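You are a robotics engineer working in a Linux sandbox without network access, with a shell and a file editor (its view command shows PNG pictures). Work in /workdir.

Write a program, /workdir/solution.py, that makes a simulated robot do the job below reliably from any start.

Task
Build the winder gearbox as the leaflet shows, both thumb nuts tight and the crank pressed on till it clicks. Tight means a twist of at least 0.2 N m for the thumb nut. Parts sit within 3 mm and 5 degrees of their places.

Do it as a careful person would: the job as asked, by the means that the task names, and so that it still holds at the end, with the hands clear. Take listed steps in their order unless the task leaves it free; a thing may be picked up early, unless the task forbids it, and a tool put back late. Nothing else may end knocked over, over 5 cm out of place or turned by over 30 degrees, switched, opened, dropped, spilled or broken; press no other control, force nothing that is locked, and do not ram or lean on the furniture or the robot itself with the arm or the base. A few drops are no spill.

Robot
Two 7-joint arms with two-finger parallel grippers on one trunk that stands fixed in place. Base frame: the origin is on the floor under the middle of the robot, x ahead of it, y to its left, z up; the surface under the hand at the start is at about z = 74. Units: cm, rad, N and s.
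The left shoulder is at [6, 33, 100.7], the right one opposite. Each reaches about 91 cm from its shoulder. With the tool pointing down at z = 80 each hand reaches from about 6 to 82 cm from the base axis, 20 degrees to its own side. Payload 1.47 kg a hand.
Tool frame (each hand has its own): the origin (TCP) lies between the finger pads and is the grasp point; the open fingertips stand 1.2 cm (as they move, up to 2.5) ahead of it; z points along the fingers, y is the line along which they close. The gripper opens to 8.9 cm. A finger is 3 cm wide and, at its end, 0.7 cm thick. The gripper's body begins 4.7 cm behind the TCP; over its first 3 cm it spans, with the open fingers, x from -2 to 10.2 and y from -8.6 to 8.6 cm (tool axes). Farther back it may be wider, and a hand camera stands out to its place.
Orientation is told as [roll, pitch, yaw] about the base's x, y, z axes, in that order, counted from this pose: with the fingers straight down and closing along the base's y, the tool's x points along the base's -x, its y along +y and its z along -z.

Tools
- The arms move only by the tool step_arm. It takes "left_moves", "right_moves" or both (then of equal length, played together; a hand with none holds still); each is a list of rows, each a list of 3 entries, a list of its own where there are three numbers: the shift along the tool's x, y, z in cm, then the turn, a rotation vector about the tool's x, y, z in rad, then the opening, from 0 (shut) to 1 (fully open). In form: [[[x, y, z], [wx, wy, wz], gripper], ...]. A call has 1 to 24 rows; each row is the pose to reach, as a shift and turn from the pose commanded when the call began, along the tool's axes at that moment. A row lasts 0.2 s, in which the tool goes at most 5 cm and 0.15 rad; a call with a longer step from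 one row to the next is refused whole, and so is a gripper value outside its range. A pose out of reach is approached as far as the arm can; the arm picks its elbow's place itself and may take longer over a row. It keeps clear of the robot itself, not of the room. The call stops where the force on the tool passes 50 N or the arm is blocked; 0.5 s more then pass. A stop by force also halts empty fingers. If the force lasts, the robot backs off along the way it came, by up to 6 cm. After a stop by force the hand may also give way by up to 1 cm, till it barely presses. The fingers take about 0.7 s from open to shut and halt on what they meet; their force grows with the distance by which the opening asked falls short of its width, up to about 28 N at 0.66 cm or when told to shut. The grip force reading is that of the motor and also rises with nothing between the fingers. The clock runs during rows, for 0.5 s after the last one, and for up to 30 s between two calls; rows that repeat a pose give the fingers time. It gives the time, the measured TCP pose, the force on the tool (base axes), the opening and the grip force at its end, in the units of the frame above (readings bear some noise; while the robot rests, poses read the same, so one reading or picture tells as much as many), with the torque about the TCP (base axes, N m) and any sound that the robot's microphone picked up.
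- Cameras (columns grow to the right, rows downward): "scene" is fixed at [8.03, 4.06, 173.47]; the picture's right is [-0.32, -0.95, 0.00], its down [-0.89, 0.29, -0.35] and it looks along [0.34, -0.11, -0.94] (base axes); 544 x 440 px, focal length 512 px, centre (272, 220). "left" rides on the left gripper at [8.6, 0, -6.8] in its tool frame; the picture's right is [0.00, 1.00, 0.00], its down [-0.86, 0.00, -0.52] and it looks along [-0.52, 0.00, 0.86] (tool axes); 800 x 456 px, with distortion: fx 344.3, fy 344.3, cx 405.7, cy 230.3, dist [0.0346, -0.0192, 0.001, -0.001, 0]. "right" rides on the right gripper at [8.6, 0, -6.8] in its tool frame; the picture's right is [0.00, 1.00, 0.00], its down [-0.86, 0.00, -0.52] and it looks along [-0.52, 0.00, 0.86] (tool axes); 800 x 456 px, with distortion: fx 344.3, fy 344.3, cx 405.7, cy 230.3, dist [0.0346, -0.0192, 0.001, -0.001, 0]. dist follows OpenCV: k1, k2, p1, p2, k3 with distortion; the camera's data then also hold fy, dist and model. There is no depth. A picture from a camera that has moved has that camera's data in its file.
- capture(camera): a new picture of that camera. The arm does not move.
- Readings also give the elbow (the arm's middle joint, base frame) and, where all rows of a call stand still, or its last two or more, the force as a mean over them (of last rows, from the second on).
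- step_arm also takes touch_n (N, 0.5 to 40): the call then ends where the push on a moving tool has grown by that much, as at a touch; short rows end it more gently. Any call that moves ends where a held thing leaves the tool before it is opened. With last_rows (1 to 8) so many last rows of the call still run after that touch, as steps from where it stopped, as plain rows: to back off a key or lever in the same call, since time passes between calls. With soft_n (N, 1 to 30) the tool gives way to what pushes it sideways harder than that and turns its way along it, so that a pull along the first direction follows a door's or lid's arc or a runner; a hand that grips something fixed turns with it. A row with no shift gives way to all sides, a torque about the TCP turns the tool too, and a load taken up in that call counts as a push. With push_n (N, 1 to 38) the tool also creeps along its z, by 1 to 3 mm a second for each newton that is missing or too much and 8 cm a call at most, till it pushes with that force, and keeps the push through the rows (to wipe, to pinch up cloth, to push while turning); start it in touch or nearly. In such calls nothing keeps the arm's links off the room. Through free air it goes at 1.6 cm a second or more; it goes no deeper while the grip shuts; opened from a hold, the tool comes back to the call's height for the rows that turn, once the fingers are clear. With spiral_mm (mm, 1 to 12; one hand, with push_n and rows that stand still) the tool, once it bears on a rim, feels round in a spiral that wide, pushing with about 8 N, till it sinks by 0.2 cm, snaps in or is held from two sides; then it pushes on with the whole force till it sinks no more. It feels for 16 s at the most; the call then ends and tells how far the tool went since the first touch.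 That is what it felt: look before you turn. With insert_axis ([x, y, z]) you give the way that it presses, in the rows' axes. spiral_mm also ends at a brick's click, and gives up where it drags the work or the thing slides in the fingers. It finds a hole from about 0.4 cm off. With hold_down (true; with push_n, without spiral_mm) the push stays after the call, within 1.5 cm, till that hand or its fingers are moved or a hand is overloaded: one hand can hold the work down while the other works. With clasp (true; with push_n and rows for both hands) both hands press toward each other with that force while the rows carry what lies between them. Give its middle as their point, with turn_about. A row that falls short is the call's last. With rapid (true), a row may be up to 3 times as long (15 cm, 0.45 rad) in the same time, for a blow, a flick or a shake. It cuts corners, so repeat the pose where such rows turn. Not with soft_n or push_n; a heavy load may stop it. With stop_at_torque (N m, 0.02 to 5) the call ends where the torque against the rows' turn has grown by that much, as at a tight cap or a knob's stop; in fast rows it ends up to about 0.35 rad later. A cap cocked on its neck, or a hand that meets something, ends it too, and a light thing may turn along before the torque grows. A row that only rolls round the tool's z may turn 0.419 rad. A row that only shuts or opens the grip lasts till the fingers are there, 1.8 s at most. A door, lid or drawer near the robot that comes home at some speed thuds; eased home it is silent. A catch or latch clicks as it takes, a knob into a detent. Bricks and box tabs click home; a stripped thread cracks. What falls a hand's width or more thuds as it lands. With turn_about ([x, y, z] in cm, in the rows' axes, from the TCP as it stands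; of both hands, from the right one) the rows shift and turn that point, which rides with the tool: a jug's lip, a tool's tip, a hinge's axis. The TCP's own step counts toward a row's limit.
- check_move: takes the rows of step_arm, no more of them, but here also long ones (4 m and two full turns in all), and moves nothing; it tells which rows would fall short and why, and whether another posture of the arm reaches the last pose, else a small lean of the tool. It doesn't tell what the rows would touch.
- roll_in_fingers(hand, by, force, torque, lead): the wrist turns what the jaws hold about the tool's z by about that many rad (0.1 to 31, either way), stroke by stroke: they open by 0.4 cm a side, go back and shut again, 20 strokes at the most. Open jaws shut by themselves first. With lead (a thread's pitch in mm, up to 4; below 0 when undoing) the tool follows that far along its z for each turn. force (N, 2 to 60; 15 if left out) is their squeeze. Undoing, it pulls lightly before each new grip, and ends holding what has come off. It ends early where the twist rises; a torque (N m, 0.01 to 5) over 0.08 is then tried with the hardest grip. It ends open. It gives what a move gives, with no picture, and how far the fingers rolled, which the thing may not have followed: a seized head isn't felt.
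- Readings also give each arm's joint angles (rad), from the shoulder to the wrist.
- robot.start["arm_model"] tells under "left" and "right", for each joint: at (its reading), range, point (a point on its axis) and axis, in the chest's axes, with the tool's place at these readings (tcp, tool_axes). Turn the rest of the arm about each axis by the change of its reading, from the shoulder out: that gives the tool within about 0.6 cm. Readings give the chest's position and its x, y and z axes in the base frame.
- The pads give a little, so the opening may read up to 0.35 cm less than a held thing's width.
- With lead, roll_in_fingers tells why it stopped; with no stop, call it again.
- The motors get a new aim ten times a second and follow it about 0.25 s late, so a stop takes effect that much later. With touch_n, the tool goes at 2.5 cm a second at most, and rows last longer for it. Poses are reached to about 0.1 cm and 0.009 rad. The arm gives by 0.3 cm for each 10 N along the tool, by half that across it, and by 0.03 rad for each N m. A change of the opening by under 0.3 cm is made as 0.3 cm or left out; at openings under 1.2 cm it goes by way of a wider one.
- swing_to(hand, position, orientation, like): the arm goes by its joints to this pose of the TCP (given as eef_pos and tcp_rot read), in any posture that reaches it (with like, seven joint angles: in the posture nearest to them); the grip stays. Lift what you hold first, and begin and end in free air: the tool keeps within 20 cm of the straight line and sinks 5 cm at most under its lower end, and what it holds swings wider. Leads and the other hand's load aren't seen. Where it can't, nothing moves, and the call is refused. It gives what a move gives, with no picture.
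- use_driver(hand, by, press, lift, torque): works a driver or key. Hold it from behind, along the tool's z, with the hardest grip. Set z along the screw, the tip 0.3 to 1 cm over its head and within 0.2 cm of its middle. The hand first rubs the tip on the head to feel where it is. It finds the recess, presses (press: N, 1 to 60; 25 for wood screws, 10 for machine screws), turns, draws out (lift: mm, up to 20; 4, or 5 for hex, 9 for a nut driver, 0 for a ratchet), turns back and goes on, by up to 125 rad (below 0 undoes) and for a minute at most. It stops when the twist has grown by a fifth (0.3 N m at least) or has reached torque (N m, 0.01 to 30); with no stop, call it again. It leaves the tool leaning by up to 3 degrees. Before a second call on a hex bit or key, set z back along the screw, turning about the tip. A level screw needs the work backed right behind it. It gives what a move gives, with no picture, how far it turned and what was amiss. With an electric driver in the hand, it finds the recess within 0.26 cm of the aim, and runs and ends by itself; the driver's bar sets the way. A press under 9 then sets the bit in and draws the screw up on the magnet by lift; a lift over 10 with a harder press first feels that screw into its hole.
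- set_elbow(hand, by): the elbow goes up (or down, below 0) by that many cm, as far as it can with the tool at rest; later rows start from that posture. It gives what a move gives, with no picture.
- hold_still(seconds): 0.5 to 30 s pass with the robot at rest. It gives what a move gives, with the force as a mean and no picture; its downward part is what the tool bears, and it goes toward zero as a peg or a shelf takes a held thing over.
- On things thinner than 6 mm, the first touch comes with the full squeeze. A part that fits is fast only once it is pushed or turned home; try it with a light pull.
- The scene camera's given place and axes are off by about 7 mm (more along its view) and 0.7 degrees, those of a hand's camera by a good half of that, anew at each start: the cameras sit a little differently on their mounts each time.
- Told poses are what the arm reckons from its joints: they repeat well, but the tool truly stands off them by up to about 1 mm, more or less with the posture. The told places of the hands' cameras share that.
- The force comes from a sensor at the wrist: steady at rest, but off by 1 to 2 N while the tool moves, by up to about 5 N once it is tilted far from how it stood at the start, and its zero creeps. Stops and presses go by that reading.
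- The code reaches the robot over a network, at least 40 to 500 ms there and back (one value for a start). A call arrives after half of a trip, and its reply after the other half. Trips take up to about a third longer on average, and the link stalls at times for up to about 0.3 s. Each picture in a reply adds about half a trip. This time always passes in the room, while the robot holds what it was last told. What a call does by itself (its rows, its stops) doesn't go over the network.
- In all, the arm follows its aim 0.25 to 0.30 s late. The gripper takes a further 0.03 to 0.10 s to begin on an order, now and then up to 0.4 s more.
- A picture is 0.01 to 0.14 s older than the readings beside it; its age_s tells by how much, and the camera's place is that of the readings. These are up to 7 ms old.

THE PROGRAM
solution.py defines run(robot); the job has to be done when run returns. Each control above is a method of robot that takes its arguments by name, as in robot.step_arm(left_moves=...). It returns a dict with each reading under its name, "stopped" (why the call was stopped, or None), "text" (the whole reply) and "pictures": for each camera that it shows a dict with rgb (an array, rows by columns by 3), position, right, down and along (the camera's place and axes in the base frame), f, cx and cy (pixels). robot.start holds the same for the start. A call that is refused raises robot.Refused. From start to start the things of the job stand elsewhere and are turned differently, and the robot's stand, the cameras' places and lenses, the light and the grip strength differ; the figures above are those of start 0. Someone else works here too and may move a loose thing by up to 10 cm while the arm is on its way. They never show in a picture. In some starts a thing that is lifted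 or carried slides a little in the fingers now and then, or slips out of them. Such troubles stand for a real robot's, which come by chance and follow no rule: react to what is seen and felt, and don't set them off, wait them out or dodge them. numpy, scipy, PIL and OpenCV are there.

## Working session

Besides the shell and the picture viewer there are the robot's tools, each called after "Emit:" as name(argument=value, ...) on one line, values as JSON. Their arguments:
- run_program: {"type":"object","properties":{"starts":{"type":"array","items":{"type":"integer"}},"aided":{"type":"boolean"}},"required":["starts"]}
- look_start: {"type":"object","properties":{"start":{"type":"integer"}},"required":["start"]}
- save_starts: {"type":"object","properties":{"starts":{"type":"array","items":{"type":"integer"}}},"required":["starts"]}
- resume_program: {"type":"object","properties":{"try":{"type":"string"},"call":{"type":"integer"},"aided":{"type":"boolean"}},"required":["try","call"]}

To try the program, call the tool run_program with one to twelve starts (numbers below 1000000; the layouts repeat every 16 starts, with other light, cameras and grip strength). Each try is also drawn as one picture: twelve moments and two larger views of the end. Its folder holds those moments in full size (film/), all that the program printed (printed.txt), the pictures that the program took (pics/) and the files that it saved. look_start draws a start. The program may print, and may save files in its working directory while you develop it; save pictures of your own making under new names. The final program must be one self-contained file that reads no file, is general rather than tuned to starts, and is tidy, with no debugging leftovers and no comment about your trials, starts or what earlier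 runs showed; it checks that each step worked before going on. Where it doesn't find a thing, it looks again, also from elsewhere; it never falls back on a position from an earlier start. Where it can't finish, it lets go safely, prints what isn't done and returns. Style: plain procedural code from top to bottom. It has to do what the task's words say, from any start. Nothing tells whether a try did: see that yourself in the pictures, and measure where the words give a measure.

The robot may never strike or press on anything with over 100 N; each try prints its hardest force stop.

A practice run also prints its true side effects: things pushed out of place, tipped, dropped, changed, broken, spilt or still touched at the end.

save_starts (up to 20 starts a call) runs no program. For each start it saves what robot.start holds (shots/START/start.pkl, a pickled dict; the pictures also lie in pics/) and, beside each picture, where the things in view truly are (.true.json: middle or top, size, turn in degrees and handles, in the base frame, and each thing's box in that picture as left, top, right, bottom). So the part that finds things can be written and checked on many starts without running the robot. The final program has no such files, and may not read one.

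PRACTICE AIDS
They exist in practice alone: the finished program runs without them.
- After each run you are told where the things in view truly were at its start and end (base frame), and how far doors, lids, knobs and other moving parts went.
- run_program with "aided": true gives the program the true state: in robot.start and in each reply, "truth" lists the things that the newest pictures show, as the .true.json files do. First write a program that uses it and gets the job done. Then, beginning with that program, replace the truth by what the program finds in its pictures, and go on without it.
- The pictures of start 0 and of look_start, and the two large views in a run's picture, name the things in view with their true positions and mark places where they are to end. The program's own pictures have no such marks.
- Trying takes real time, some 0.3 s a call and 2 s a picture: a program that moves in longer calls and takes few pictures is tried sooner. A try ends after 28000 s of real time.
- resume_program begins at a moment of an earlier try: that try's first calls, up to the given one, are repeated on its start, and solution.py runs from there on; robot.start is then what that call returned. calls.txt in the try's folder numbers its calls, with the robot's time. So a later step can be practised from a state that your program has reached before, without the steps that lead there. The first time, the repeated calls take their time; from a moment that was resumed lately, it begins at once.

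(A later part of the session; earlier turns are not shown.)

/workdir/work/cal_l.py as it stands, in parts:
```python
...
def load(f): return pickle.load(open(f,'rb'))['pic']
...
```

```bash
cd /workdir && cat src/30_views.py && cat work/dev.py && cat work/lib1.py && cat work/mont.py
```

```text
# ---------------------------------------------------------------------------------------------
# Pictures, and fitting a shape's outline to their edges
# ---------------------------------------------------------------------------------------------

# Middle and half width of the hue (degrees), and the least saturation.
HUES = {"red": (0, 15, 0.28), "orange": (24, 12, 0.30), "brass": (42, 13, 0.38), "yellow": (48, 14, 0.36),
        "teal": (186, 20, 0.22), "purple": (260, 32, 0.22), "green": (118, 48, 0.08)}


def make_view(picture, correction, tool=None, width=None):
    told = frame(picture["position"],
                 Rotation.from_matrix(np.array([picture[k] for k in ("right", "down", "along")]).T).as_matrix())
    rgb = cv2.GaussianBlur(picture["rgb"].astype(np.float32) / 255, (0, 0), 0.6)
    lens = np.array([[picture["f"], 0, picture["cx"]], [0, picture.get("fy", picture["f"]), picture["cy"]], [0, 0, 1]])
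    return {"told": told, "pose": told @ correction, "rgb": rgb, "lens": lens,
            "dist": np.array(picture.get("dist", np.zeros(5)), float), "tool": tool, "width": width, "maps": {}}


def project(view, points):
    X = (np.asarray(points, float) - view["pose"][:3, 3]) @ view["pose"][:3, :3]
    depth = np.maximum(X[..., 2], 0.5)
    x, y = X[..., 0] / depth, X[..., 1] / depth
    k1, k2, p1, p2, k3 = view["dist"]
    r2 = np.minimum(x * x + y * y, 2.2)
    gain = 1 + r2 * (k1 + r2 * (k2 + r2 * k3))
    K = view["lens"]
    return np.stack([(x * gain + 2 * p1 * x * y + p2 * (r2 + 2 * x * x)) * K[0, 0] + K[0, 2],
                     (y * gain + p1 * (r2 + 2 * y * y) + 2 * p2 * x * y) * K[1, 1] + K[1, 2]], -1)


def rays(view, pixels):
    x = cv2.undistortPoints(np.array(pixels, float).reshape(-1, 1, 2), view["lens"], view["dist"]).reshape(-1, 2)
    return np.c_[x, np.ones(len(x))] @ view["pose"][:3, :3].T


def on_plane(view, pixels, z):
    eye, d = view["pose"][:3, 3], rays(view, pixels)
    return eye + d * (z - eye[2]) / np.minimum(d[:, 2:], -1e-3)


def in_picture(view, pixels, margin=0):
    rows, columns = view["rgb"].shape[:2]
    return ((pixels[..., 0] >= margin) & (pixels[..., 0] <= columns - 1 - margin)
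            & (pixels[..., 1] >= margin) & (pixels[..., 1] <= rows - 1 - margin))


def sample(image, pixels):
    grid = np.asarray(pixels, np.float32).reshape(len(pixels), -1, 2)
    values = cv2.remap(image, grid[..., 0], grid[..., 1], cv2.INTER_LINEAR, borderMode=cv2.BORDER_REPLICATE)
    return values.reshape(pixels.shape[:-1] + image.shape[2:])


def ramp(x, low, high):
    return np.clip((x - low) / (high - low), 0, 1)


def colour_map(view, colour):
    """How well each pixel matches a colour, from 0 to 1."""
    maps = view["maps"]
    if "hsv" not in maps:
        maps["hsv"] = cv2.split(cv2.cvtColor(view["rgb"], cv2.COLOR_RGB2HSV))
    if colour not in maps:
        hue, saturation, value = maps["hsv"]
        if colour in HUES:
            middle, half, least = HUES[colour]
            off = np.abs((hue - middle + 180) % 360 - 180)
            maps[colour] = (ramp(off, half + 4, half - 4) * ramp(saturation, 0.6 * least, 1.4 * least)
                            * ramp(value, 0.03, 0.08))
        elif colour == "bright":
            maps[colour] = np.log(view["rgb"].mean(2) + 0.04)
        elif colour == "dark":
            maps[colour] = -colour_map(view, "bright")
        elif colour == "white":
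            maps[colour] = 0.6 * np.log(view["rgb"].min(2) + 0.04) - 0.5 * colour_map(view, "green")
    return maps[colour]


def draw_pieces(mask, view, T, pieces, origin=(0, 0), scale=1.0):
    for piece in pieces:
        pixels = (project(view, apply(T, piece)) - origin) * scale
        hull = cv2.convexHull(np.clip(pixels * 16, -1e6, 1e6).astype(np.int32))
        cv2.fillConvexPoly(mask, hull, 1, cv2.LINE_8, 4)
    return mask


def hidden_mask(view, blockers=()):
    """The pixels behind the hand's own fingers or behind other shapes, given as (pose, pieces)."""
    if "fingers" not in view["maps"]:
        mask = np.zeros(view["rgb"].shape[:2], np.uint8)
        if view["tool"] is not None:
            draw_pieces(mask, view, view["tool"], box_corners(gripper_boxes(view["width"])[:11]))
        view["maps"]["fingers"] = mask
    mask = view["maps"]["fingers"].copy()
    for T, pieces in blockers:
        draw_pieces(mask, view, T, pieces)
    return cv2.dilate(mask, np.ones((5, 5), np.uint8))


def silhouette(view, T, pieces, covered_by=(), spacing=2.5):
    """Points of the pieces (in their own frame) on their outline in the picture, with outward normals."""
    starts, ends = [], []
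    for piece in pieces:
        hull = cv2.convexHull(project(view, apply(T, piece)).astype(np.float32), returnPoints=False).ravel()
        starts.append(piece[hull])
        ends.append(piece[np.roll(hull, -1)])
    starts, ends = np.vstack(starts), np.vstack(ends)
    a, b = project(view, apply(T, starts)), project(view, apply(T, ends))
    length = np.linalg.norm(b - a, axis=1) + 1e-9
    passed = np.cumsum(length)
    marks = np.arange(spacing / 2, passed[-1], max(spacing, passed[-1] / 3000))
    edge = np.searchsorted(passed, marks)
    points = ends[edge] + (starts - ends)[edge] * ((passed[edge] - marks) / length[edge])[:, None]
    normals = ((b - a) / length[:, None])[edge][:, ::-1] * [1, -1]
    if len(pieces) + len(covered_by) > 1:
        pixels = project(view, apply(T, points))
        low = np.clip(pixels.min(0) - 4, -50, 900)
        size = ((np.clip(pixels.max(0) + 4, low + 1, 950) - low) * 3).astype(int) + 1
        mask = draw_pieces(np.zeros(size[::-1], np.uint8), view, T, list(pieces) + list(covered_by), low, 3)
        free = np.ones(len(points), bool)
        for out in (0.6, 2.0):
            at = np.clip(np.round((pixels + normals * out - low) * 3).astype(int), 0, size - 1)
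            free &= mask[at[:, 1], at[:, 0]] == 0
        points, normals = points[free], normals[free]
    return points, normals


def ring_edge(view, T, radius, z, x=0.0, y=0.0, inward=False):
    points, normals = silhouette(view, T, [circle(radius, z, x, y, 64)], spacing=2.0)
    return points, -normals if inward else normals


def outline(view, kind, T):
    """The edges that a shape shows, as (points, normals, the colour on their inner side)."""
    if kind == "base":
        return ([ring_edge(view, T, 0.49, DOT_TOP, x, DOT_SIDE) + (colour,) for colour, x in DOTS.items()]
                + [silhouette(view, T, [BLOCK], STUDS, 8.0) + ("dark",)])
    height = PIECES[kind][0][:, 2].max()
    face = height if apply(inverse(T), view["pose"][:3, 3])[2] > height / 2 else 0.0
    if kind == "bearing":
        return [ring_edge(view, T, 1.08, face) + ("red",), ring_edge(view, T, 0.67, face, inward=True) + ("red",)]
    if kind == "thumb nut":
        return [ring_edge(view, T, 1.3, face) + ("bright",), ring_edge(view, T, 0.41, face, inward=True) + ("bright",)]
    if kind == "spacer":
        return [silhouette(view, T, PIECES[kind]) + ("white",), ring_edge(view, T, 0.43, face, inward=True) + ("bright",)]
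    if kind == "crank":
        hub, arm, handle = PIECES[kind]
        return [silhouette(view, T, [hub, arm], [handle]) + ("orange",),
                silhouette(view, T, [handle], [hub, arm]) + ("dark",)]
    return [silhouette(view, T, PIECES[kind], spacing=6.0 if kind == "plate" else 2.0) + (COLOUR[kind],)]


def find_edges(view, pixels, normals, colour, reach):
    """Along each normal: the offset at which the colour ends, and whether it does end there."""
    steps = np.arange(-reach - 3, reach + 3.1, 0.5)
    line = pixels[:, None] + normals[:, None] * steps[:, None]
    profile = sample(colour_map(view, colour), line)
    drop = profile[:, 4:-8] - profile[:, 8:-4]
    best = np.argmax(drop * np.exp(-0.5 * (steps[6:-6] / reach) ** 2), 1)
    rows = np.arange(len(pixels))
    found = drop[rows, best] > (0.25 if colour in HUES else 0.10)
    window = sample(view["rgb"], line)[rows[:, None], best[:, None] + 6 + np.arange(-4, 5)]
    change = np.einsum("nkc,nc->nk", np.diff(window, axis=1), window[:, -1] - window[:, 0])
    weight = np.maximum(change, 0) ** 2 + 1e-12
    return steps[best + 6] + weight @ np.arange(-1.75, 2, 0.5) / weight.sum(1), found


def match_outline(view, kind, T, hidden, reach):
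    """The outline's visible points, their normals, the edge pixels found for them and which were found."""
    matches = [(np.zeros((0, 3)), np.zeros((0, 2)), np.zeros((0, 2)), np.zeros(0, bool))]
    for points, normals, colour in outline(view, kind, T):
        pixels = project(view, apply(T, points))
        seen = in_picture(view, pixels, 4)
        seen[seen] = hidden[pixels[seen, 1].astype(int), pixels[seen, 0].astype(int)] == 0
        if seen.any():
            offset, found = find_edges(view, pixels[seen], normals[seen], colour, reach)
            matches.append((points[seen], normals[seen], pixels[seen] + normals[seen] * offset[:, None], found))
    return [np.concatenate(column) for column in zip(*matches)]


def fit_pose(views, kind, T, doubt, reaches=(8, 4, 2, 2), axes=None, pivot=None, blockers=()):
    """Moves a shape onto its edges in the views. doubt: how far the pose may be off, as shifts along and
    turns about the axes. Returns the pose, the share of the outline that fits and its count of points."""
    axes = T[:3, :3] if axes is None else axes
    pivot = apply(T, PIECES[kind][0].mean(0) if kind in PIECES else np.zeros(3)) if pivot is None else pivot
    doubt = np.maximum(np.array(doubt, float), 1e-6)
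    hidden = [hidden_mask(view, blockers) for view in views]

    def moved(d):
        return shifted(turned(T, turn(axes @ d[3:]), pivot), axes @ d[:3])

    def misses(d, matches):
        pose = moved(d)
        return np.concatenate([((project(view, apply(pose, points)) - edges) * normals).sum(1)
                               for view, (points, normals, edges, _) in zip(views, matches)])

    d = np.zeros(6)
    for reach in reaches:
        matches = [match_outline(view, kind, moved(d), mask, reach) for view, mask in zip(views, hidden)]
        found = np.concatenate([m[3] for m in matches])
        if found.sum() < 8:
            return T, 0.0, len(found)
        miss = misses(d, matches)
        J = np.stack([misses(d + 1e-4 * e, matches) - miss for e in np.eye(6)], 1) / 1e-4
        step = np.zeros(6)
        for scale in (reach, reach / 2, reach / 4, reach / 4):
            weight = found / (1 + ((miss + J @ step) / max(scale, 0.5)) ** 2) ** 2
            step = -np.linalg.solve(J.T @ (J * weight[:, None]) + np.diag(doubt ** -2),
                                    J.T @ (weight * miss) + d / doubt ** 2)
        d = d + step
    return moved(d), np.mean(found & (np.abs(misses(d, matches)) < 1.0)), len(found)


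import glob,pickle,json,time
for _f in sorted(glob.glob('/workdir/src/*.py')): exec(compile(open(_f).read(),_f,'exec'),globals())
np.set_printoptions(precision=3,suppress=True,linewidth=200)
def corr(c): return frame(c[:3],turn(c[3:]))
def pkl_view(f,hand,c):
    d=pickle.load(open(f,'rb')); l=d['last']
    tool=frame(l[hand+'_eef_pos'],Rotation.from_euler('xyz',l[hand+'_tcp_rot']).as_matrix()@FINGERS_DOWN)
    return make_view(d['pic'],corr(c),tool,l[hand+'_grip_width'])
def overlay(view,items,size=260,zoom=3,centre=None,blockers=()):
    hid=hidden_mask(view,blockers); ms=[match_outline(view,k,T,hid,2)+[T] for k,T in items]
    if centre is None: 
        k,T=items[0]; centre=project(view,apply(T,np.vstack(PIECES[k]).mean(0) if k in PIECES else np.zeros(3)))
    o=np.array(centre)-size/2
    M=np.array([[zoom,0,-o[0]*zoom],[0,zoom,-o[1]*zoom]])
    im=cv2.warpAffine((view['rgb'][:,:,::-1]**0.8*255).astype(np.uint8),M,(int(size*zoom),int(size*zoom)),flags=cv2.INTER_CUBIC)
    for pts,n,e,f,T in ms:
        px=project(view,apply(T,pts)); ok=f&(np.abs(((px-e)*n).sum(1))<1)
        for p,k in zip(px,ok): cv2.circle(im,tuple(((p-o)*zoom*8).astype(int)),6,(0,255,0) if k else (255,0,255),-1,cv2.LINE_AA,3)
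    return im
def grid(ims,cols,name='/workdir/work/m.png'):
    ims=list(ims)
    while len(ims)%cols: ims.append(ims[0]*0)
    cv2.imwrite(name,np.vstack([np.hstack(ims[k:k+cols]) for k in range(0,len(ims),cols)]))
import numpy as np, cv2, json, pickle
from scipy.spatial.transform import Rotation as Rot
R0=np.diag([-1.,1,-1])
class S: g={'left':1.0,'right':1.0}
def upd(r):
    S.last=r; return r
def pose(h):
    return np.array(S.last[h+'_eef_pos'],float), Rot.from_euler('xyz',S.last[h+'_tcp_rot']).as_matrix()@R0
def orient(yaw,tilt=(0,0)):
    return Rot.from_rotvec([tilt[0],tilt[1],0]).as_matrix()@Rot.from_euler('z',yaw).as_matrix()@R0
def split(R):
    z=-R[:,2]; ax=np.cross([0,0,1],z); s=np.linalg.norm(ax)
    t=ax/s*np.arctan2(s,z[2]) if s>1e-9 else np.zeros(3)
    M=Rot.from_rotvec(-t).as_matrix()@R@R0
    return np.arctan2(M[1,0],M[0,0]),t[:2]
def wrap(a): return (a+np.pi)%(2*np.pi)-np.pi
def goto(h,p,yaw,tilt=(0,0),g=None,step=4.0,**kw):
    p=np.array(p,float); tilt=np.array(tilt,float)
    if g is not None: S.g[h]=g
    for it in range(4):
        p0,Ra=pose(h); y0,t0=split(Ra)
        sy=33 if h=='left' else -33
        j7=S.last[h+'_joint angles'][6]*(1 if h=='left' else -1)
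        sg=1
        d0=np.arctan2(p0[1]-sy,p0[0]-6); d1=np.arctan2(p[1]-sy,p[0]-6)
        s0=j7+wrap(y0-d0-np.pi-j7); s1=wrap(yaw-d1-np.pi)
        dy=s1+d1-s0-d0
        n=int(max(1,np.ceil(np.linalg.norm(p-p0)/step),np.ceil((abs(dy)+np.linalg.norm(tilt-t0))/0.14)))
        rows=[]
        for k in range(1,min(n,24)+1):
            R=orient(y0+dy*k/n,t0+(tilt-t0)*k/n)
            rows.append([list(Ra.T@(p-p0)*k/n),list(Rot.from_matrix(Ra.T@R).as_rotvec()),S.g[h]])
        r=upd(S.robot.step_arm(**{h+'_moves':rows},**kw))
        if n<=24: break
    return r
def rel(h,d,n=1,g=None,w=(0,0,0),**kw):
    if g is not None: S.g[h]=g
    p0,Ra=pose(h); d=Ra.T@np.array(d,float); w=Ra.T@np.array(w,float)
    return upd(S.robot.step_arm(**{h+'_moves':[[list(d*k/n),list(w*k/n),S.g[h]] for k in range(1,n+1)]},**kw))
def snap(cam,name):
    r=S.robot.capture(camera=cam)
    pic=r['pictures'][cam]
    pickle.dump({'pic':pic,'last':{k:v for k,v in S.last.items() if k!='pictures'},'r':{k:v for k,v in r.items() if k!='pictures'}},open(name+'.pkl','wb'))
    cv2.imwrite(name+'.png',pic['rgb'][:,:,::-1])
    return pic
def say(h,tag=''):
    r=S.last
    print(tag,r[h+'_eef_pos'],r[h+'_tcp_rot'],'F',r[h+'_wrist_force'],'M',r[h+'_moment'],'w',r[h+'_grip_width'],r[h+'_gripper_force'],'q',r[h+'_joint angles'],r['stopped'] or '')
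def tip(w): return -2.98+np.sqrt(5.5**2-(w/2-0.93)**2)
def op(w): return (w+0.05)/8.95
def exact(h,p,yaw,tilt=(0,0),tol=0.035):
    goto(h,p,yaw,tilt)
    for i in range(4):
        p0,R=pose(h); e=np.array(p)-p0
        if np.abs(e).max()<tol: break
        rel(h,e*0.8)
def elbow(h):
    upd(S.robot.set_elbow(hand=h,by=10))
def short(h,tag=''):
    r=S.last
    print(tag,'t',r['time'],r[h+'_eef_pos'],r[h+'_tcp_rot'],'F',r[h+'_wrist_force'],'M',r[h+'_moment'],'w',r[h+'_grip_width'],r[h+'_gripper_force'],r['stopped'] or '', '|'.join(l for l in r['text'].split('\n') if not l.startswith(('left','right','chest','time','stopped'))))
def still(h,n=1,**kw):
    return upd(S.robot.step_arm(**{h+'_moves':[[[0,0,0],[0,0,0],S.g[h]]]*n},**kw))
def tell(names):
    for t in S.last.get('truth',[]):
        if any(n in t['name'] for n in names): print('   T',t['name'],t['centre'],t['yaw'],t['tilt'])
import sys,cv2,numpy as np
# mont.py out cols scale crop(x0,y0,x1,y1|-) files...
out,cols,sc,crop=sys.argv[1],int(sys.argv[2]),float(sys.argv[3]),sys.argv[4]
ims=[]
for f in sys.argv[5:]:
    im=cv2.imread(f)
    if crop!='-':
        x0,y0,x1,y1=map(int,crop.split(',')); im=im[y0:y1,x0:x1]
    im=cv2.resize(im,None,fx=sc,fy=sc,interpolation=cv2.INTER_CUBIC if sc>1 else cv2.INTER_AREA)
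    cv2.putText(im,f.split('/')[-1][:-4],(3,14),0,0.5,(0,255,255),1); ims.append(im)
H=max(i.shape[0] for i in ims);W=max(i.shape[1] for i in ims)
ims=[cv2.copyMakeBorder(i,0,H-i.shape[0],0,W-i.shape[1],0) for i in ims]
while len(ims)%cols: ims.append(ims[0]*0)
cv2.imwrite(out,np.vstack([np.hstack(ims[k:k+cols]) for k in range(0,len(ims),cols)]))
```

View /workdir/start0/pics/000_scene.png

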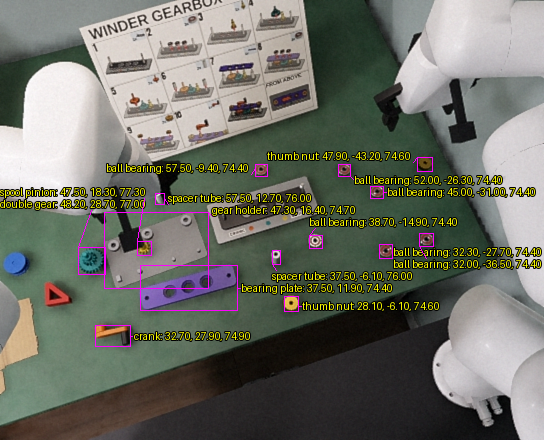

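```bash
cd /workdir && ls shots/0 shots/0/pics start0/pics && python3 - <<'E'
import json,glob
for s in range(16):
    seen={}
    for f in glob.glob(f'shots/{s}/pics/*.true.json'):
        d=json.load(open(f))
        for t in (d if isinstance(d,list) else d['things']):
            seen[t['name']]=t
    if s==0: print(list(seen.values())[0])
    print(s,'; '.join(f"{n}:{t.get('centre',t.get('top'))} y{t.get('yaw')} t{t.get('tilt')}" for n,t in sorted(seen.items())))
E
```

```text
shots/0:
pics
start.pkl

shots/0/pics:
000_left.json
000_left.png
000_left.true.json
000_right.json
000_right.png
000_right.true.json
000_scene.json
000_scene.png
000_scene.true.json

start0/pics:
000_left.json
000_left.png
000_right.json
000_right.png
000_scene.json
000_scene.png
{'name': 'crank gear', 'centre': [67.8, 23.0, 77.9], 'size': [5.2, 5.2, 7.9], 'yaw': 9.0, 'tilt': 0, 'foot_top_z': [74.0, 81.9], 'box': [455, 293, 496, 344]}
0 ball bearing:[57.5, -9.4, 74.4] y-51.0 t0; bearing plate:[37.5, 11.9, 74.4] y-92.0 t0; crank:[32.7, 27.9, 74.9] y-94.0 t90; crank gear:[67.8, 23.0, 77.9] y9.0 t0; double gear:[48.2, 28.7, 77.0] y162.0 t0; gear holder:[47.3, 16.4, 74.7] y-87.0 t0; spacer tube:[57.5, 12.7, 76.0] y134.0 t0; spool pinion:[47.5, 18.3, 77.3] y-5.0 t0; thumb nut:[47.9, -43.2, 74.6] y-137.0 t0
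1 ball bearing:[44.3, -38.8, 74.4] y11.0 t0; bearing plate:[47.7, 10.0, 74.4] y-91.0 t0; crank:[46.8, -6.4, 74.9] y-98.0 t90; crank gear:[65.0, 17.5, 77.9] y-100.0 t0; double gear:[62.1, 9.5, 77.4] y-85.0 t0; gear holder:[58.2, 16.9, 74.7] y-85.0 t0; spacer tube:[67.5, -2.8, 76.0] y-121.0 t0; spool pinion:[74.2, 16.7, 77.0] y-128.0 t0; thumb nut:[62.4, -47.0, 74.6] y-131.0 t0
2 ball bearing:[66.7, -23.2, 74.4] y-157.0 t0; bearing plate:[48.7, 3.4, 74.4] y-90.0 t0; crank:[40.8, -2.2, 74.9] y53.0 t90; crank gear:[67.2, -0.9, 77.9] y98.0 t0; double gear:[39.1, -11.7, 77.0] y-70.0 t0; gear holder:[59.3, 7.9, 74.7] y-90.0 t0; spacer tube:[69.3, 14.0, 76.0] y-86.0 t0; spool pinion:[77.5, 14.6, 77.0] y176.0 t0; thumb nut:[55.4, -35.6, 74.6] y-93.0 t0
3 ball bearing:[60.8, -32.8, 74.4] y64.0 t0; bearing plate:[44.4, 9.3, 74.4] y-78.0 t0; crank:[45.9, 30.6, 74.9] y-92.0 t90; crank gear:[55.7, 22.0, 78.2] y23.0 t0; double gear:[47.2, -10.1, 77.0] y-170.0 t0; gear holder:[60.2, 15.8, 74.7] y-88.0 t0; spacer tube:[59.3, 34.1, 76.0] y82.0 t0; spool pinion:[44.7, 23.0, 77.0] y-168.0 t0; thumb nut:[45.8, -33.3, 74.6] y-127.0 t0
4 ball bearing:[41.4, -31.7, 74.4] y-123.0 t0; bearing plate:[36.5, 6.7, 74.4] y-100.0 t0; crank:[68.5, -1.7, 74.9] y-79.0 t90; crank gear:[62.0, 14.7, 76.1] y140.0 t116; double gear:[73.6, 12.2, 77.0] y-76.0 t0; gear holder:[49.9, 9.3, 74.7] y-84.0 t0; spacer tube:[61.6, -22.0, 76.0] y-55.0 t0; spool pinion:[66.9, 7.3, 77.0] y89.0 t0; thumb nut:[49.8, -37.0, 74.6] y139.0 t0
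5 ball bearing:[44.8, -33.3, 74.4] y-71.0 t0; bearing plate:[32.3, -4.2, 74.4] y-119.0 t0; crank:[49.3, 11.5, 75.2] y17.0 t90; crank gear:[34.6, 20.6, 77.9] y-79.0 t0; double gear:[58.7, 6.6, 76.8] y-150.0 t31; gearbox base:[48.5, -7.0, 77.8] y-90.0 t0; spacer tube:[56.8, 31.6, 76.0] y164.0 t0; spool pinion:[35.9, 12.4, 77.0] y145.0 t0; thumb nut:[41.2, -39.6, 74.6] y-153.0 t0
6 ball bearing:[79.8, -24.0, 74.4] y28.0 t0; bearing plate:[51.8, -13.1, 74.4] y125.0 t0; crank:[54.8, 12.2, 74.9] y147.0 t90; crank gear:[66.5, 11.5, 78.2] y-142.0 t0; double gear:[54.3, 21.6, 77.0] y-13.0 t0; gearbox base:[68.5, -7.0, 77.8] y-90.0 t0; spacer tube:[66.6, 30.9, 76.0] y-179.0 t0; spool pinion:[88.9, 18.1, 77.0] y-157.0 t0; thumb nut:[79.4, -15.9, 74.6] y-9.0 t0
7 ball bearing:[79.4, -11.4, 74.4] y44.0 t0; bearing plate:[56.4, 18.3, 74.4] y-129.0 t0; crank:[53.4, 4.2, 74.9] y63.0 t90; crank gear:[76.3, 16.9, 78.2] y136.0 t0; double gear:[53.7, -8.3, 77.0] y-172.0 t0; gearbox base:[68.5, -12.0, 77.8] y-90.0 t0; spacer tube:[68.8, 13.1, 76.3] y155.0 t0; spool pinion:[78.8, -5.6, 77.0] y74.0 t0; thumb nut:[72.1, -34.1, 74.6] y95.0 t0
8 ball bearing:[54.7, -22.9, 74.4] y-39.0 t0; bearing plate:[42.5, 3.0, 74.4] y90.0 t0; crank:[66.7, 31.2, 74.9] y0.0 t90; crank gear:[54.8, 21.2, 78.3] y-86.0 t1; double gear:[55.4, 8.7, 77.3] y-28.0 t0; gear holder:[59.2, 17.9, 74.7] y-90.0 t0; spacer tube:[46.7, 18.6, 76.0] y-55.0 t0; spool pinion:[67.4, 3.9, 77.0] y162.0 t0; thumb nut:[61.0, -28.7, 74.6] y12.0 t0
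9 ball bearing:[36.7, -25.9, 74.4] y154.0 t0; bearing plate:[42.5, 10.5, 74.4] y96.0 t0; crank:[42.6, 29.0, 74.9] y-88.0 t90; crank gear:[60.9, 33.6, 77.9] y-70.0 t0; double gear:[43.1, -6.0, 77.0] y-126.0 t0; gearbox base:[53.5, -7.0, 77.8] y-90.0 t0; spacer tube:[62.3, -7.4, 76.0] y-43.0 t0; spool pinion:[62.9, 8.9, 77.0] y-93.0 t0; thumb nut:[70.6, -43.7, 74.6] y137.0 t0
10 ball bearing:[57.7, -26.3, 74.4] y141.0 t0; bearing plate:[38.8, 24.1, 74.4] y-46.0 t0; crank:[53.7, 22.6, 75.2] y-108.0 t90; crank gear:[38.9, -10.6, 77.9] y113.0 t0; double gear:[72.7, 20.0, 77.0] y35.0 t0; gear holder:[54.5, 18.8, 74.7] y-87.0 t0; spacer tube:[34.3, 0.3, 76.0] y153.0 t0; spool pinion:[64.7, 32.6, 77.0] y-71.0 t0; thumb nut:[47.1, -22.9, 74.6] y64.0 t0
11 ball bearing:[69.7, -28.1, 74.4] y-107.0 t0; bearing plate:[49.5, -3.2, 74.4] y86.0 t0; crank:[48.6, 30.0, 74.9] y132.0 t90; crank gear:[86.3, 21.2, 77.9] y-180.0 t0; double gear:[57.5, 20.2, 77.3] y135.0 t0; gear holder:[60.3, 18.7, 74.7] y-103.0 t0; spacer tube:[71.2, 5.0, 76.0] y-115.0 t0; spool pinion:[70.5, 20.3, 75.1] y111.0 t103; thumb nut:[54.1, -30.0, 74.6] y22.0 t0
12 ball bearing:[74.6, -16.9, 74.4] y90.0 t0; bearing plate:[53.7, 19.9, 74.4] y93.0 t0; crank:[45.4, 13.6, 74.9] y24.0 t90; crank gear:[66.9, 24.3, 78.2] y-58.0 t0; double gear:[72.5, 12.1, 77.0] y-38.0 t0; red bracket:[59.0, 36.2, 75.0] y-98.0 t0; spacer tube:[73.2, 23.6, 76.0] y117.0 t0; spool pinion:[73.5, -5.5, 77.0] y124.0 t0; thumb nut:[55.7, -23.5, 74.6] y-145.0 t0
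13 ball bearing:[73.6, -42.3, 74.4] y71.0 t0; bearing plate:[37.9, 15.8, 74.4] y-90.0 t0; crank:[70.0, 26.6, 74.9] y139.0 t90; crank gear:[36.6, -9.0, 77.9] y-35.0 t0; double gear:[73.2, 13.5, 77.0] y-24.0 t0; gearbox base:[53.5, -12.0, 77.8] y-90.0 t0; spacer tube:[43.4, 16.4, 76.0] y-130.0 t0; spool pinion:[41.8, 23.6, 75.1] y-144.0 t103; thumb nut:[33.4, -24.0, 74.6] y-92.0 t0
14 ball bearing:[47.0, -38.5, 74.4] y100.0 t0; bearing plate:[42.4, 1.9, 74.4] y-90.0 t0; crank:[34.8, -6.7, 74.9] y64.0 t90; crank gear:[34.9, 20.2, 77.9] y19.0 t0; double gear:[66.6, 19.0, 77.0] y167.0 t0; gearbox base:[53.5, -17.0, 77.8] y-90.0 t0; spacer tube:[61.3, -13.1, 76.0] y138.0 t0; spool pinion:[54.0, 6.8, 77.3] y-35.0 t0; thumb nut:[34.5, -35.4, 74.6] y-33.0 t0
15 ball bearing:[63.2, -30.3, 74.4] y-130.0 t0; bearing plate:[52.9, 15.3, 74.4] y-90.0 t0; crank:[51.1, -6.0, 74.9] y74.0 t90; crank gear:[43.3, 9.5, 77.9] y84.0 t0; double gear:[55.5, 29.0, 77.0] y178.0 t0; gearbox base:[63.5, -7.0, 77.8] y-90.0 t0; spacer tube:[73.3, 2.5, 76.0] y38.0 t0; spool pinion:[75.5, 29.1, 77.0] y-167.0 t0; thumb nut:[70.0, -33.7, 74.6] y0.0 t0
```

```bash
cd /workdir && cat solution.py | sed -n 60,140p; cat work/cal_off.py
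```

```text
    r=S.last
    print(tag,'t',r['time'],r[h+'_eef_pos'],r[h+'_tcp_rot'],'F',r[h+'_wrist_force'],'M',r[h+'_moment'],'w',r[h+'_grip_width'],r[h+'_gripper_force'],r['stopped'] or '', '|'.join(l for l in r['text'].split('\n') if not l.startswith(('left','right','chest','time','stopped'))))
def still(h,n=1,**kw):
    return upd(S.robot.step_arm(**{h+'_moves':[[[0,0,0],[0,0,0],S.g[h]]]*n},**kw))
def tell(names):
    for t in S.last.get('truth',[]):
        if any(n in t['name'] for n in names): print('   T',t['name'],t['centre'],t['yaw'],t['tilt'])
def run(robot):
    S.robot=robot; S.last=robot.start
    goto('left',[35,38,103],0.5)
    h='right'; Y=1.5708
    goto(h,[44,-25,100],0.9)
    for k,(b,off) in enumerate([((44.9,-30.98),(0,0)),((51.9,-26.35),(0.1,0)),((57.45,-9.39),(0,0.15))]):
        z=74.03+0.5+tip(2.6)
        goto(h,[b[0],b[1],88],Y,g=op(4.2)); 
        exact(h,[b[0],b[1],z+1.5],Y); snap(h,f'pre{k}')
        exact(h,[b[0],b[1],z],Y); short(h,'at')
        rel(h,[0,0,0],g=0); short(h,'grip')
        p=pose(h)[0]
        rel(h,[0,0,10],n=3); short(h,'lift')
        s=np.array([48.42+off[0],-6.98+3.63*(k-1)+off[1]])
        goto(h,[s[0],s[1],87],Y)
        exact(h,[s[0],s[1],z+1.9+0.3],Y); short(h,'hover'); snap(h,f'hover{k}')
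        rel(h,[0,0,-1.0],n=10,touch_n=3); short(h,'touch')
        still(h,2,push_n=15,spiral_mm=3); short(h,'spiral'); snap(h,f'in{k}')
        rel(h,[0,0,0],g=op(3.6)); rel(h,[0,0,4],n=1); snap(h,f'after{k}'); 
        goto(h,[s[0],s[1],88],Y); elbow(h); say(h,'elbow')
import pickle,cv2,numpy as np,sys
from scipy.spatial.transform import Rotation as Rot
from scipy.optimize import least_squares
def load(f): return pickle.load(open(f,'rb'))['pic']
def camof(pic,c=np.zeros(6)):
    A=np.array([pic['right'],pic['down'],pic['along']]).T
    U,_,V=np.linalg.svd(A); A=U@V
    return np.array(pic['position'])+A@c[:3], A@Rot.from_rotvec(c[3:6]).as_matrix()
def proj(pic,cam,P,fs=1):
    X=(np.asarray(P,float)-cam[0])@cam[1]; x=X[...,0]/X[...,2]; y=X[...,1]/X[...,2]
    k1,k2,p1,p2,k3=pic.get('dist',np.zeros(5)); r2=x*x+y*y; g=1+k1*r2+k2*r2**2+k3*r2**3
    return np.stack([(x*g+2*p1*x*y+p2*(r2+2*x*x))*pic['f']*fs+pic['cx'],(y*g+p1*(r2+2*y*y)+2*p2*x*y)*pic['f']*fs+pic['cy']],-1)
def ray(pic,cam,uv):
    K=np.array([[pic['f'],0,pic['cx']],[0,pic['f'],pic['cy']],[0,0,1]])
    x=cv2.undistortPoints(np.array(uv,float).reshape(-1,1,2),K,np.array(pic.get('dist',np.zeros(5)))).reshape(-1,2)
    return np.c_[x,np.ones(len(x))]@cam[1].T
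def onplane(pic,cam,uv,z):
    d=ray(pic,cam,uv); return cam[0]+d*((z-cam[0][2])/d[:,2:])
def rect(pic,cam,c,half,z,res=0.02):
    g=np.arange(-half,half+1e-9,res); X,Y=np.meshgrid(c[0]+g,c[1]+g)
    uv=proj(pic,cam,np.stack([X,Y,X*0+z],-1)).astype(np.float32)
    ok=uv[...,0].min()>0 and uv[...,0].max()<799 and uv[...,1].min()>0 and uv[...,1].max()<455
    return cv2.remap(pic['rgb'].astype(np.float32),uv[...,0],uv[...,1],cv2.INTER_LINEAR),X,Y,ok
def blob(pic,cam,c,z,w,half):
    for it in range(3):
        im,X,Y,ok=rect(pic,cam,c,half,z)
        f=im@np.array(w,np.float32); bg=np.median(f[np.hypot(X-c[0],Y-c[1])>half*0.8]); top=np.percentile(f,92)
        m=np.clip((f-bg)/(top-bg)*2.5-0.75,0,1)*(np.hypot(X-c[0],Y-c[1])<half)
        c=np.array([(m*X).sum(),(m*Y).sum()])/m.sum()
    return proj(pic,cam,[c[0],c[1],z]),m.sum()*0.0004,ok and top-bg>25
if __name__=='__main__':
    pics=[load(f'runs/005_start0/cal{k}.pkl') for k in range(16)]
    F=[([45.1,-10.6,74.8],[.5,.5,-1],0.8),([45.1,-7,74.8],[-1,.5,.5],0.8),([45.1,-3.4,74.8],[1,0,-1],0.8)]+[([x,y,74.8],[1,-1,0],1.5) for x,y in[(57.5,-9.4),(52,-26.3),(45,-31)]]
    c=np.zeros(6); P=np.array([f[0] for f in F])
    for rnd in range(3):
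        obs=[]
        for k,p in enumerate(pics):
            cam=camof(p,c)
            for j,f in enumerate(F):
                uv,a,ok=blob(p,cam,P[j,:2],P[j,2],f[1],f[2])
                if ok and ((0.6<a<1.3) if j<3 else (1.3<a<2.8)): obs.append((k,j,uv,a))
        def res(x,fs=False):
            return np.concatenate([proj(pics[k],camof(pics[k],x[:6]),x[7:].reshape(-1,3)[j],1+x[6]*fs)-uv for k,j,uv,a in obs]+[[x[6]*(not fs)]])
        s=least_squares(res,np.r_[c,0,P.ravel()],loss='soft_l1',f_scale=0.5); c=s.x[:6]; P=s.x[7:].reshape(-1,3)
        print(len(obs),np.round(c,4),'rms',np.median(np.abs(s.fun)))
    print(np.round(P,3)); print([round(np.median([o[3] for o in obs if o[1]==j]),3) for j in range(6)])
    r=s.fun[:-1].reshape(-1,2)
    for k in range(16): print(k,[(o[1],tuple(np.round(r[i],1))) for i,o in enumerate(obs) if o[0]==k].__repr__().replace('np.float64',''))
    s2=least_squares(res,s.x,loss='soft_l1',f_scale=0.5,args=(True,)); print(np.round(s2.x[:7],4),np.median(np.abs(s2.fun)),s2.x[7:10])
    np.save('work/c_right0.npy',c)
```

```bash
cd /workdir && python3 - <<'E'
import pickle,json
d=pickle.load(open('shots/0/start.pkl','rb'))
print([k for k in d]); print(json.dumps(d['arm_model'])[:2500])
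for s in range(16):
    d=pickle.load(open(f'shots/{s}/start.pkl','rb'))
    print(s,d['left_eef_pos'],d['right_eef_pos'],d['left_joint angles'],d['right_joint angles'],d['chest position'] if 'chest position' in d else '')
E
ls runs/007_start0 runs/007_start0/film; cat runs/007_start0/calls.txt | head -20
```

```text
['stopped', 'text', 'time', 'left_eef_pos', 'left_tcp_rot', 'left_wrist_force', 'left_moment', 'left_grip_width', 'left_gripper_force', 'left_joint angles', 'left_elbow', 'right_eef_pos', 'right_tcp_rot', 'right_wrist_force', 'right_moment', 'right_grip_width', 'right_gripper_force', 'right_joint angles', 'right_elbow', 'chest position', 'chest axes', 'pictures', 'arm_model']
{"left": {"at": [0.70354, -0.18937, -0.22567, 2.04849, -0.04451, 1.27828, -2.64522], "range": [[-3.05433, 3.05433], [-2.02458, 2.05949], [-3.05433, 3.05433], [-0.05236, 3.15905], [-3.05433, 3.05433], [-1.65806, 3.10669], [-3.05433, 3.05433]], "point": [[6.0, 33.0, 0.0], [6.0, 33.0, 0.0], [1.8, 36.57, 28.78], [6.39, 34.21, 29.74], [37.38, 17.89, 27.27], [37.38, 17.89, 27.27], [44.07, 14.29, 17.57]], "axis": [[0.0, 0.0, -1.0], [0.6469, 0.7626, 0.0], [0.1435, -0.1217, -0.9821], [0.4629, 0.8854, -0.0421], [-0.8428, 0.4544, 0.2886], [0.4747, 0.8802, 0.0005], [-0.0001, -0.0005, 1.0]], "slides": [false, false, false, false, false, false, false], "tcp": [44.07, 14.29, 2.59], "tool_axes": [[-1.0, -0.0018, -0.0001], [-0.0018, 1.0, 0.0005], [0.0001, 0.0005, -1.0]]}, "right": {"at": [-0.943, -0.48712, 0.78732, 2.11604, 0.34313, 1.39452, 2.86112], "range": [[-3.05433, 3.05433], [-2.02458, 2.05949], [-3.05433, 3.05433], [-0.05236, 3.15905], [-3.05433, 3.05433], [-1.65806, 3.10669], [-3.05433, 3.05433]], "point": [[6.0, -33.0, 0.0], [6.0, -33.0, 0.0], [-2.06, -21.9, 25.89], [2.88, -22.37, 27.63], [37.24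, -29.53, 28.78], [37.24, -29.53, 28.78], [44.53, -31.64, 19.08]], "axis": [[0.0, 0.0, 1.0], [0.8093, 0.5874, 0.0], [-0.2749, 0.3788, 0.8837], [0.2033, 0.9212, -0.3316], [0.946, -0.2722, -0.176], [0.2764, 0.961, -0.0004], [-0.0007, -0.0003, -1.0]], "slides": [false, false, false, false, false, false, false], "tcp": [44.52, -31.64, 4.1], "tool_axes": [[-1.0, -0.0004, 0.0007], [-0.0004, 1.0, -0.0003], [-0.0007, -0.0003, -1.0]]}}
0 [44.08, 14.3, 103.29] [44.53, -31.64, 104.8] [0.703, -0.188, -0.225, 2.049, -0.045, 1.278, -2.646] [-0.942, -0.487, 0.787, 2.115, 0.344, 1.395, 2.861] [0.0, 0.0, 100.69]
1 [44.28, 13.47, 99.15] [46.42, -28.08, 100.55] [0.7, -0.15, -0.215, 2.129, -0.035, 1.161, -2.641] [1.072, -0.365, -0.838, 2.166, -0.284, 1.239, -2.779] [0.01, -0.01, 100.71]
2 [46.11, 3.97, 98.06] [44.3, -38.67, 107.92] [0.424, 0.079, 0.209, 1.911, -0.017, 1.154, -2.501] [-1.079, -0.45, 0.735, 2.023, 0.297, 1.468, 2.717] [-0.01, 0.0, 100.7]
3 [43.36, 16.2, 101.68] [44.6, -25.42, 102.12] [0.689, -0.236, -0.243, 2.136, -0.059, 1.234, -2.667] [0.49, -0.297, -0.262, 2.176, -0.079, 1.253, -2.878] [0.01, -0.01, 100.69]
4 [45.89, 5.93, 100.78] [37.37, -27.31, 108.96] [0.508, 0.017, 0.089, 1.904, -0.002, 1.22, -2.543] [1.012, -0.681, -0.564, 2.169, -0.342, 1.573, -2.587] [0.01, 0.01, 100.7]
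5 [38.93, 4.38, 108.91] [44.15, -30.11, 102.02] [0.702, -0.141, 0.012, 1.843, 0.002, 1.438, -2.426] [-1.133, -0.644, 0.948, 2.182, 0.518, 1.4, 2.749] [-0.01, 0.02, 100.7]
6 [45.84, 6.5, 98.74] [37.98, -26.41, 108.27] [0.468, 0.017, 0.12, 1.962, -0.003, 1.162, -2.552] [-0.963, -0.826, 0.738, 2.15, 0.52, 1.653, 2.779] [0.01, -0.02, 100.69]
7 [45.95, 5.57, 99.32] [39.9, -23.26, 108.67] [0.506, 0.033, 0.098, 1.925, -0.003, 1.182, -2.536] [0.894, -0.487, -0.466, 2.101, -0.213, 1.485, -2.649] [-0.01, 0.01, 100.68]
8 [42.52, 18.28, 108.24] [41.53, -20.42, 106.48] [1.321, -0.421, -0.749, 1.993, -0.283, 1.47, -2.496] [0.581, -0.354, -0.199, 2.107, -0.07, 1.382, -2.735] [-0.0, 0.01, 100.7]
9 [43.57, 15.59, 105.7] [34.04, -19.42, 98.23] [0.7, -0.229, -0.236, 2.018, -0.058, 1.346, -2.66] [0.374, -0.56, 0.065, 2.508, 0.038, 1.196, -2.724] [0.0, -0.01, 100.68]
10 [44.76, 11.72, 104.5] [39.25, -24.5, 104.54] [0.719, -0.129, -0.202, 1.955, -0.026, 1.312, -2.616] [0.342, -0.466, -0.073, 2.26, -0.033, 1.346, -2.861] [-0.02, -0.0, 100.71]
11 [45.81, 6.89, 102.51] [43.06, -31.56, 106.21] [0.497, -0.009, 0.082, 1.885, 0.002, 1.265, -2.559] [-1.114, -0.648, 0.846, 2.107, 0.469, 1.506, 2.73] [-0.0, -0.01, 100.69]
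12 [41.3, 20.91, 101.95] [41.3, -20.87, 106.49] [0.66, -0.372, -0.284, 2.243, -0.106, 1.258, -2.714] [0.494, -0.363, -0.134, 2.117, -0.049, 1.384, -2.765] [0.0, -0.0, 100.69]
13 [46.25, 1.48, 102.23] [40.74, -36.23, 98.07] [0.412, 0.117, 0.269, 1.747, -0.031, 1.283, -2.454] [-1.524, -1.082, 1.007, 2.33, 0.841, 1.592, 2.278] [0.01, 0.01, 100.7]
14 [46.25, 1.41, 104.76] [45.24, -35.02, 98.2] [0.459, 0.112, 0.22, 1.679, -0.026, 1.353, -2.457] [1.136, -0.559, -1.009, 2.246, -0.492, 1.255, -2.773] [-0.0, 0.0, 100.7]
15 [38.79, 5.3, 108.49] [42.24, -32.66, 105.3] [0.63, -0.168, 0.065, 1.883, 0.012, 1.424, -2.449] [-1.127, -0.681, 0.833, 2.154, 0.485, 1.496, 2.681] [-0.01, 0.02, 100.71]
runs/007_start0:
after0.pkl
after0.png
after1.pkl
after1.png
after2.pkl
after2.png
calls.txt
film
film.png
hover0.pkl
hover0.png
hover1.pkl
hover1.png
hover2.pkl
hover2.png
in0.pkl
in0.png
in1.pkl
in1.png
in2.pkl
in2.png
pics
pre0.pkl
pre0.png
pre1.pkl
pre1.png
pre2.pkl
pre2.png
printed.txt
solution.py

runs/007_start0/film:
00_0s.png
01_6s.png
02_17s.png
03_22s.png
04_43s.png
05_53s.png
06_59s.png
07_84s.png
08_90s.png
09_95s.png
10_115s.png
11_120s.png
1 2.3 s step_arm
2 4.3 s step_arm
3 6.0 s step_arm
4 7.3 s step_arm
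5 8.2 s step_arm
6 9.1 s step_arm
7 10.0 s step_arm
8 10.9 s step_arm
9 11.1 s capture
10 12.1 s step_arm
11 13.0 s step_arm
12 13.9 s step_arm
13 14.8 s step_arm
14 15.7 s step_arm
15 17.0 s step_arm
16 18.1 s step_arm
17 20.1 s step_arm
18 21.3 s step_arm
19 22.2 s step_arm
20 22.4 s capture
```

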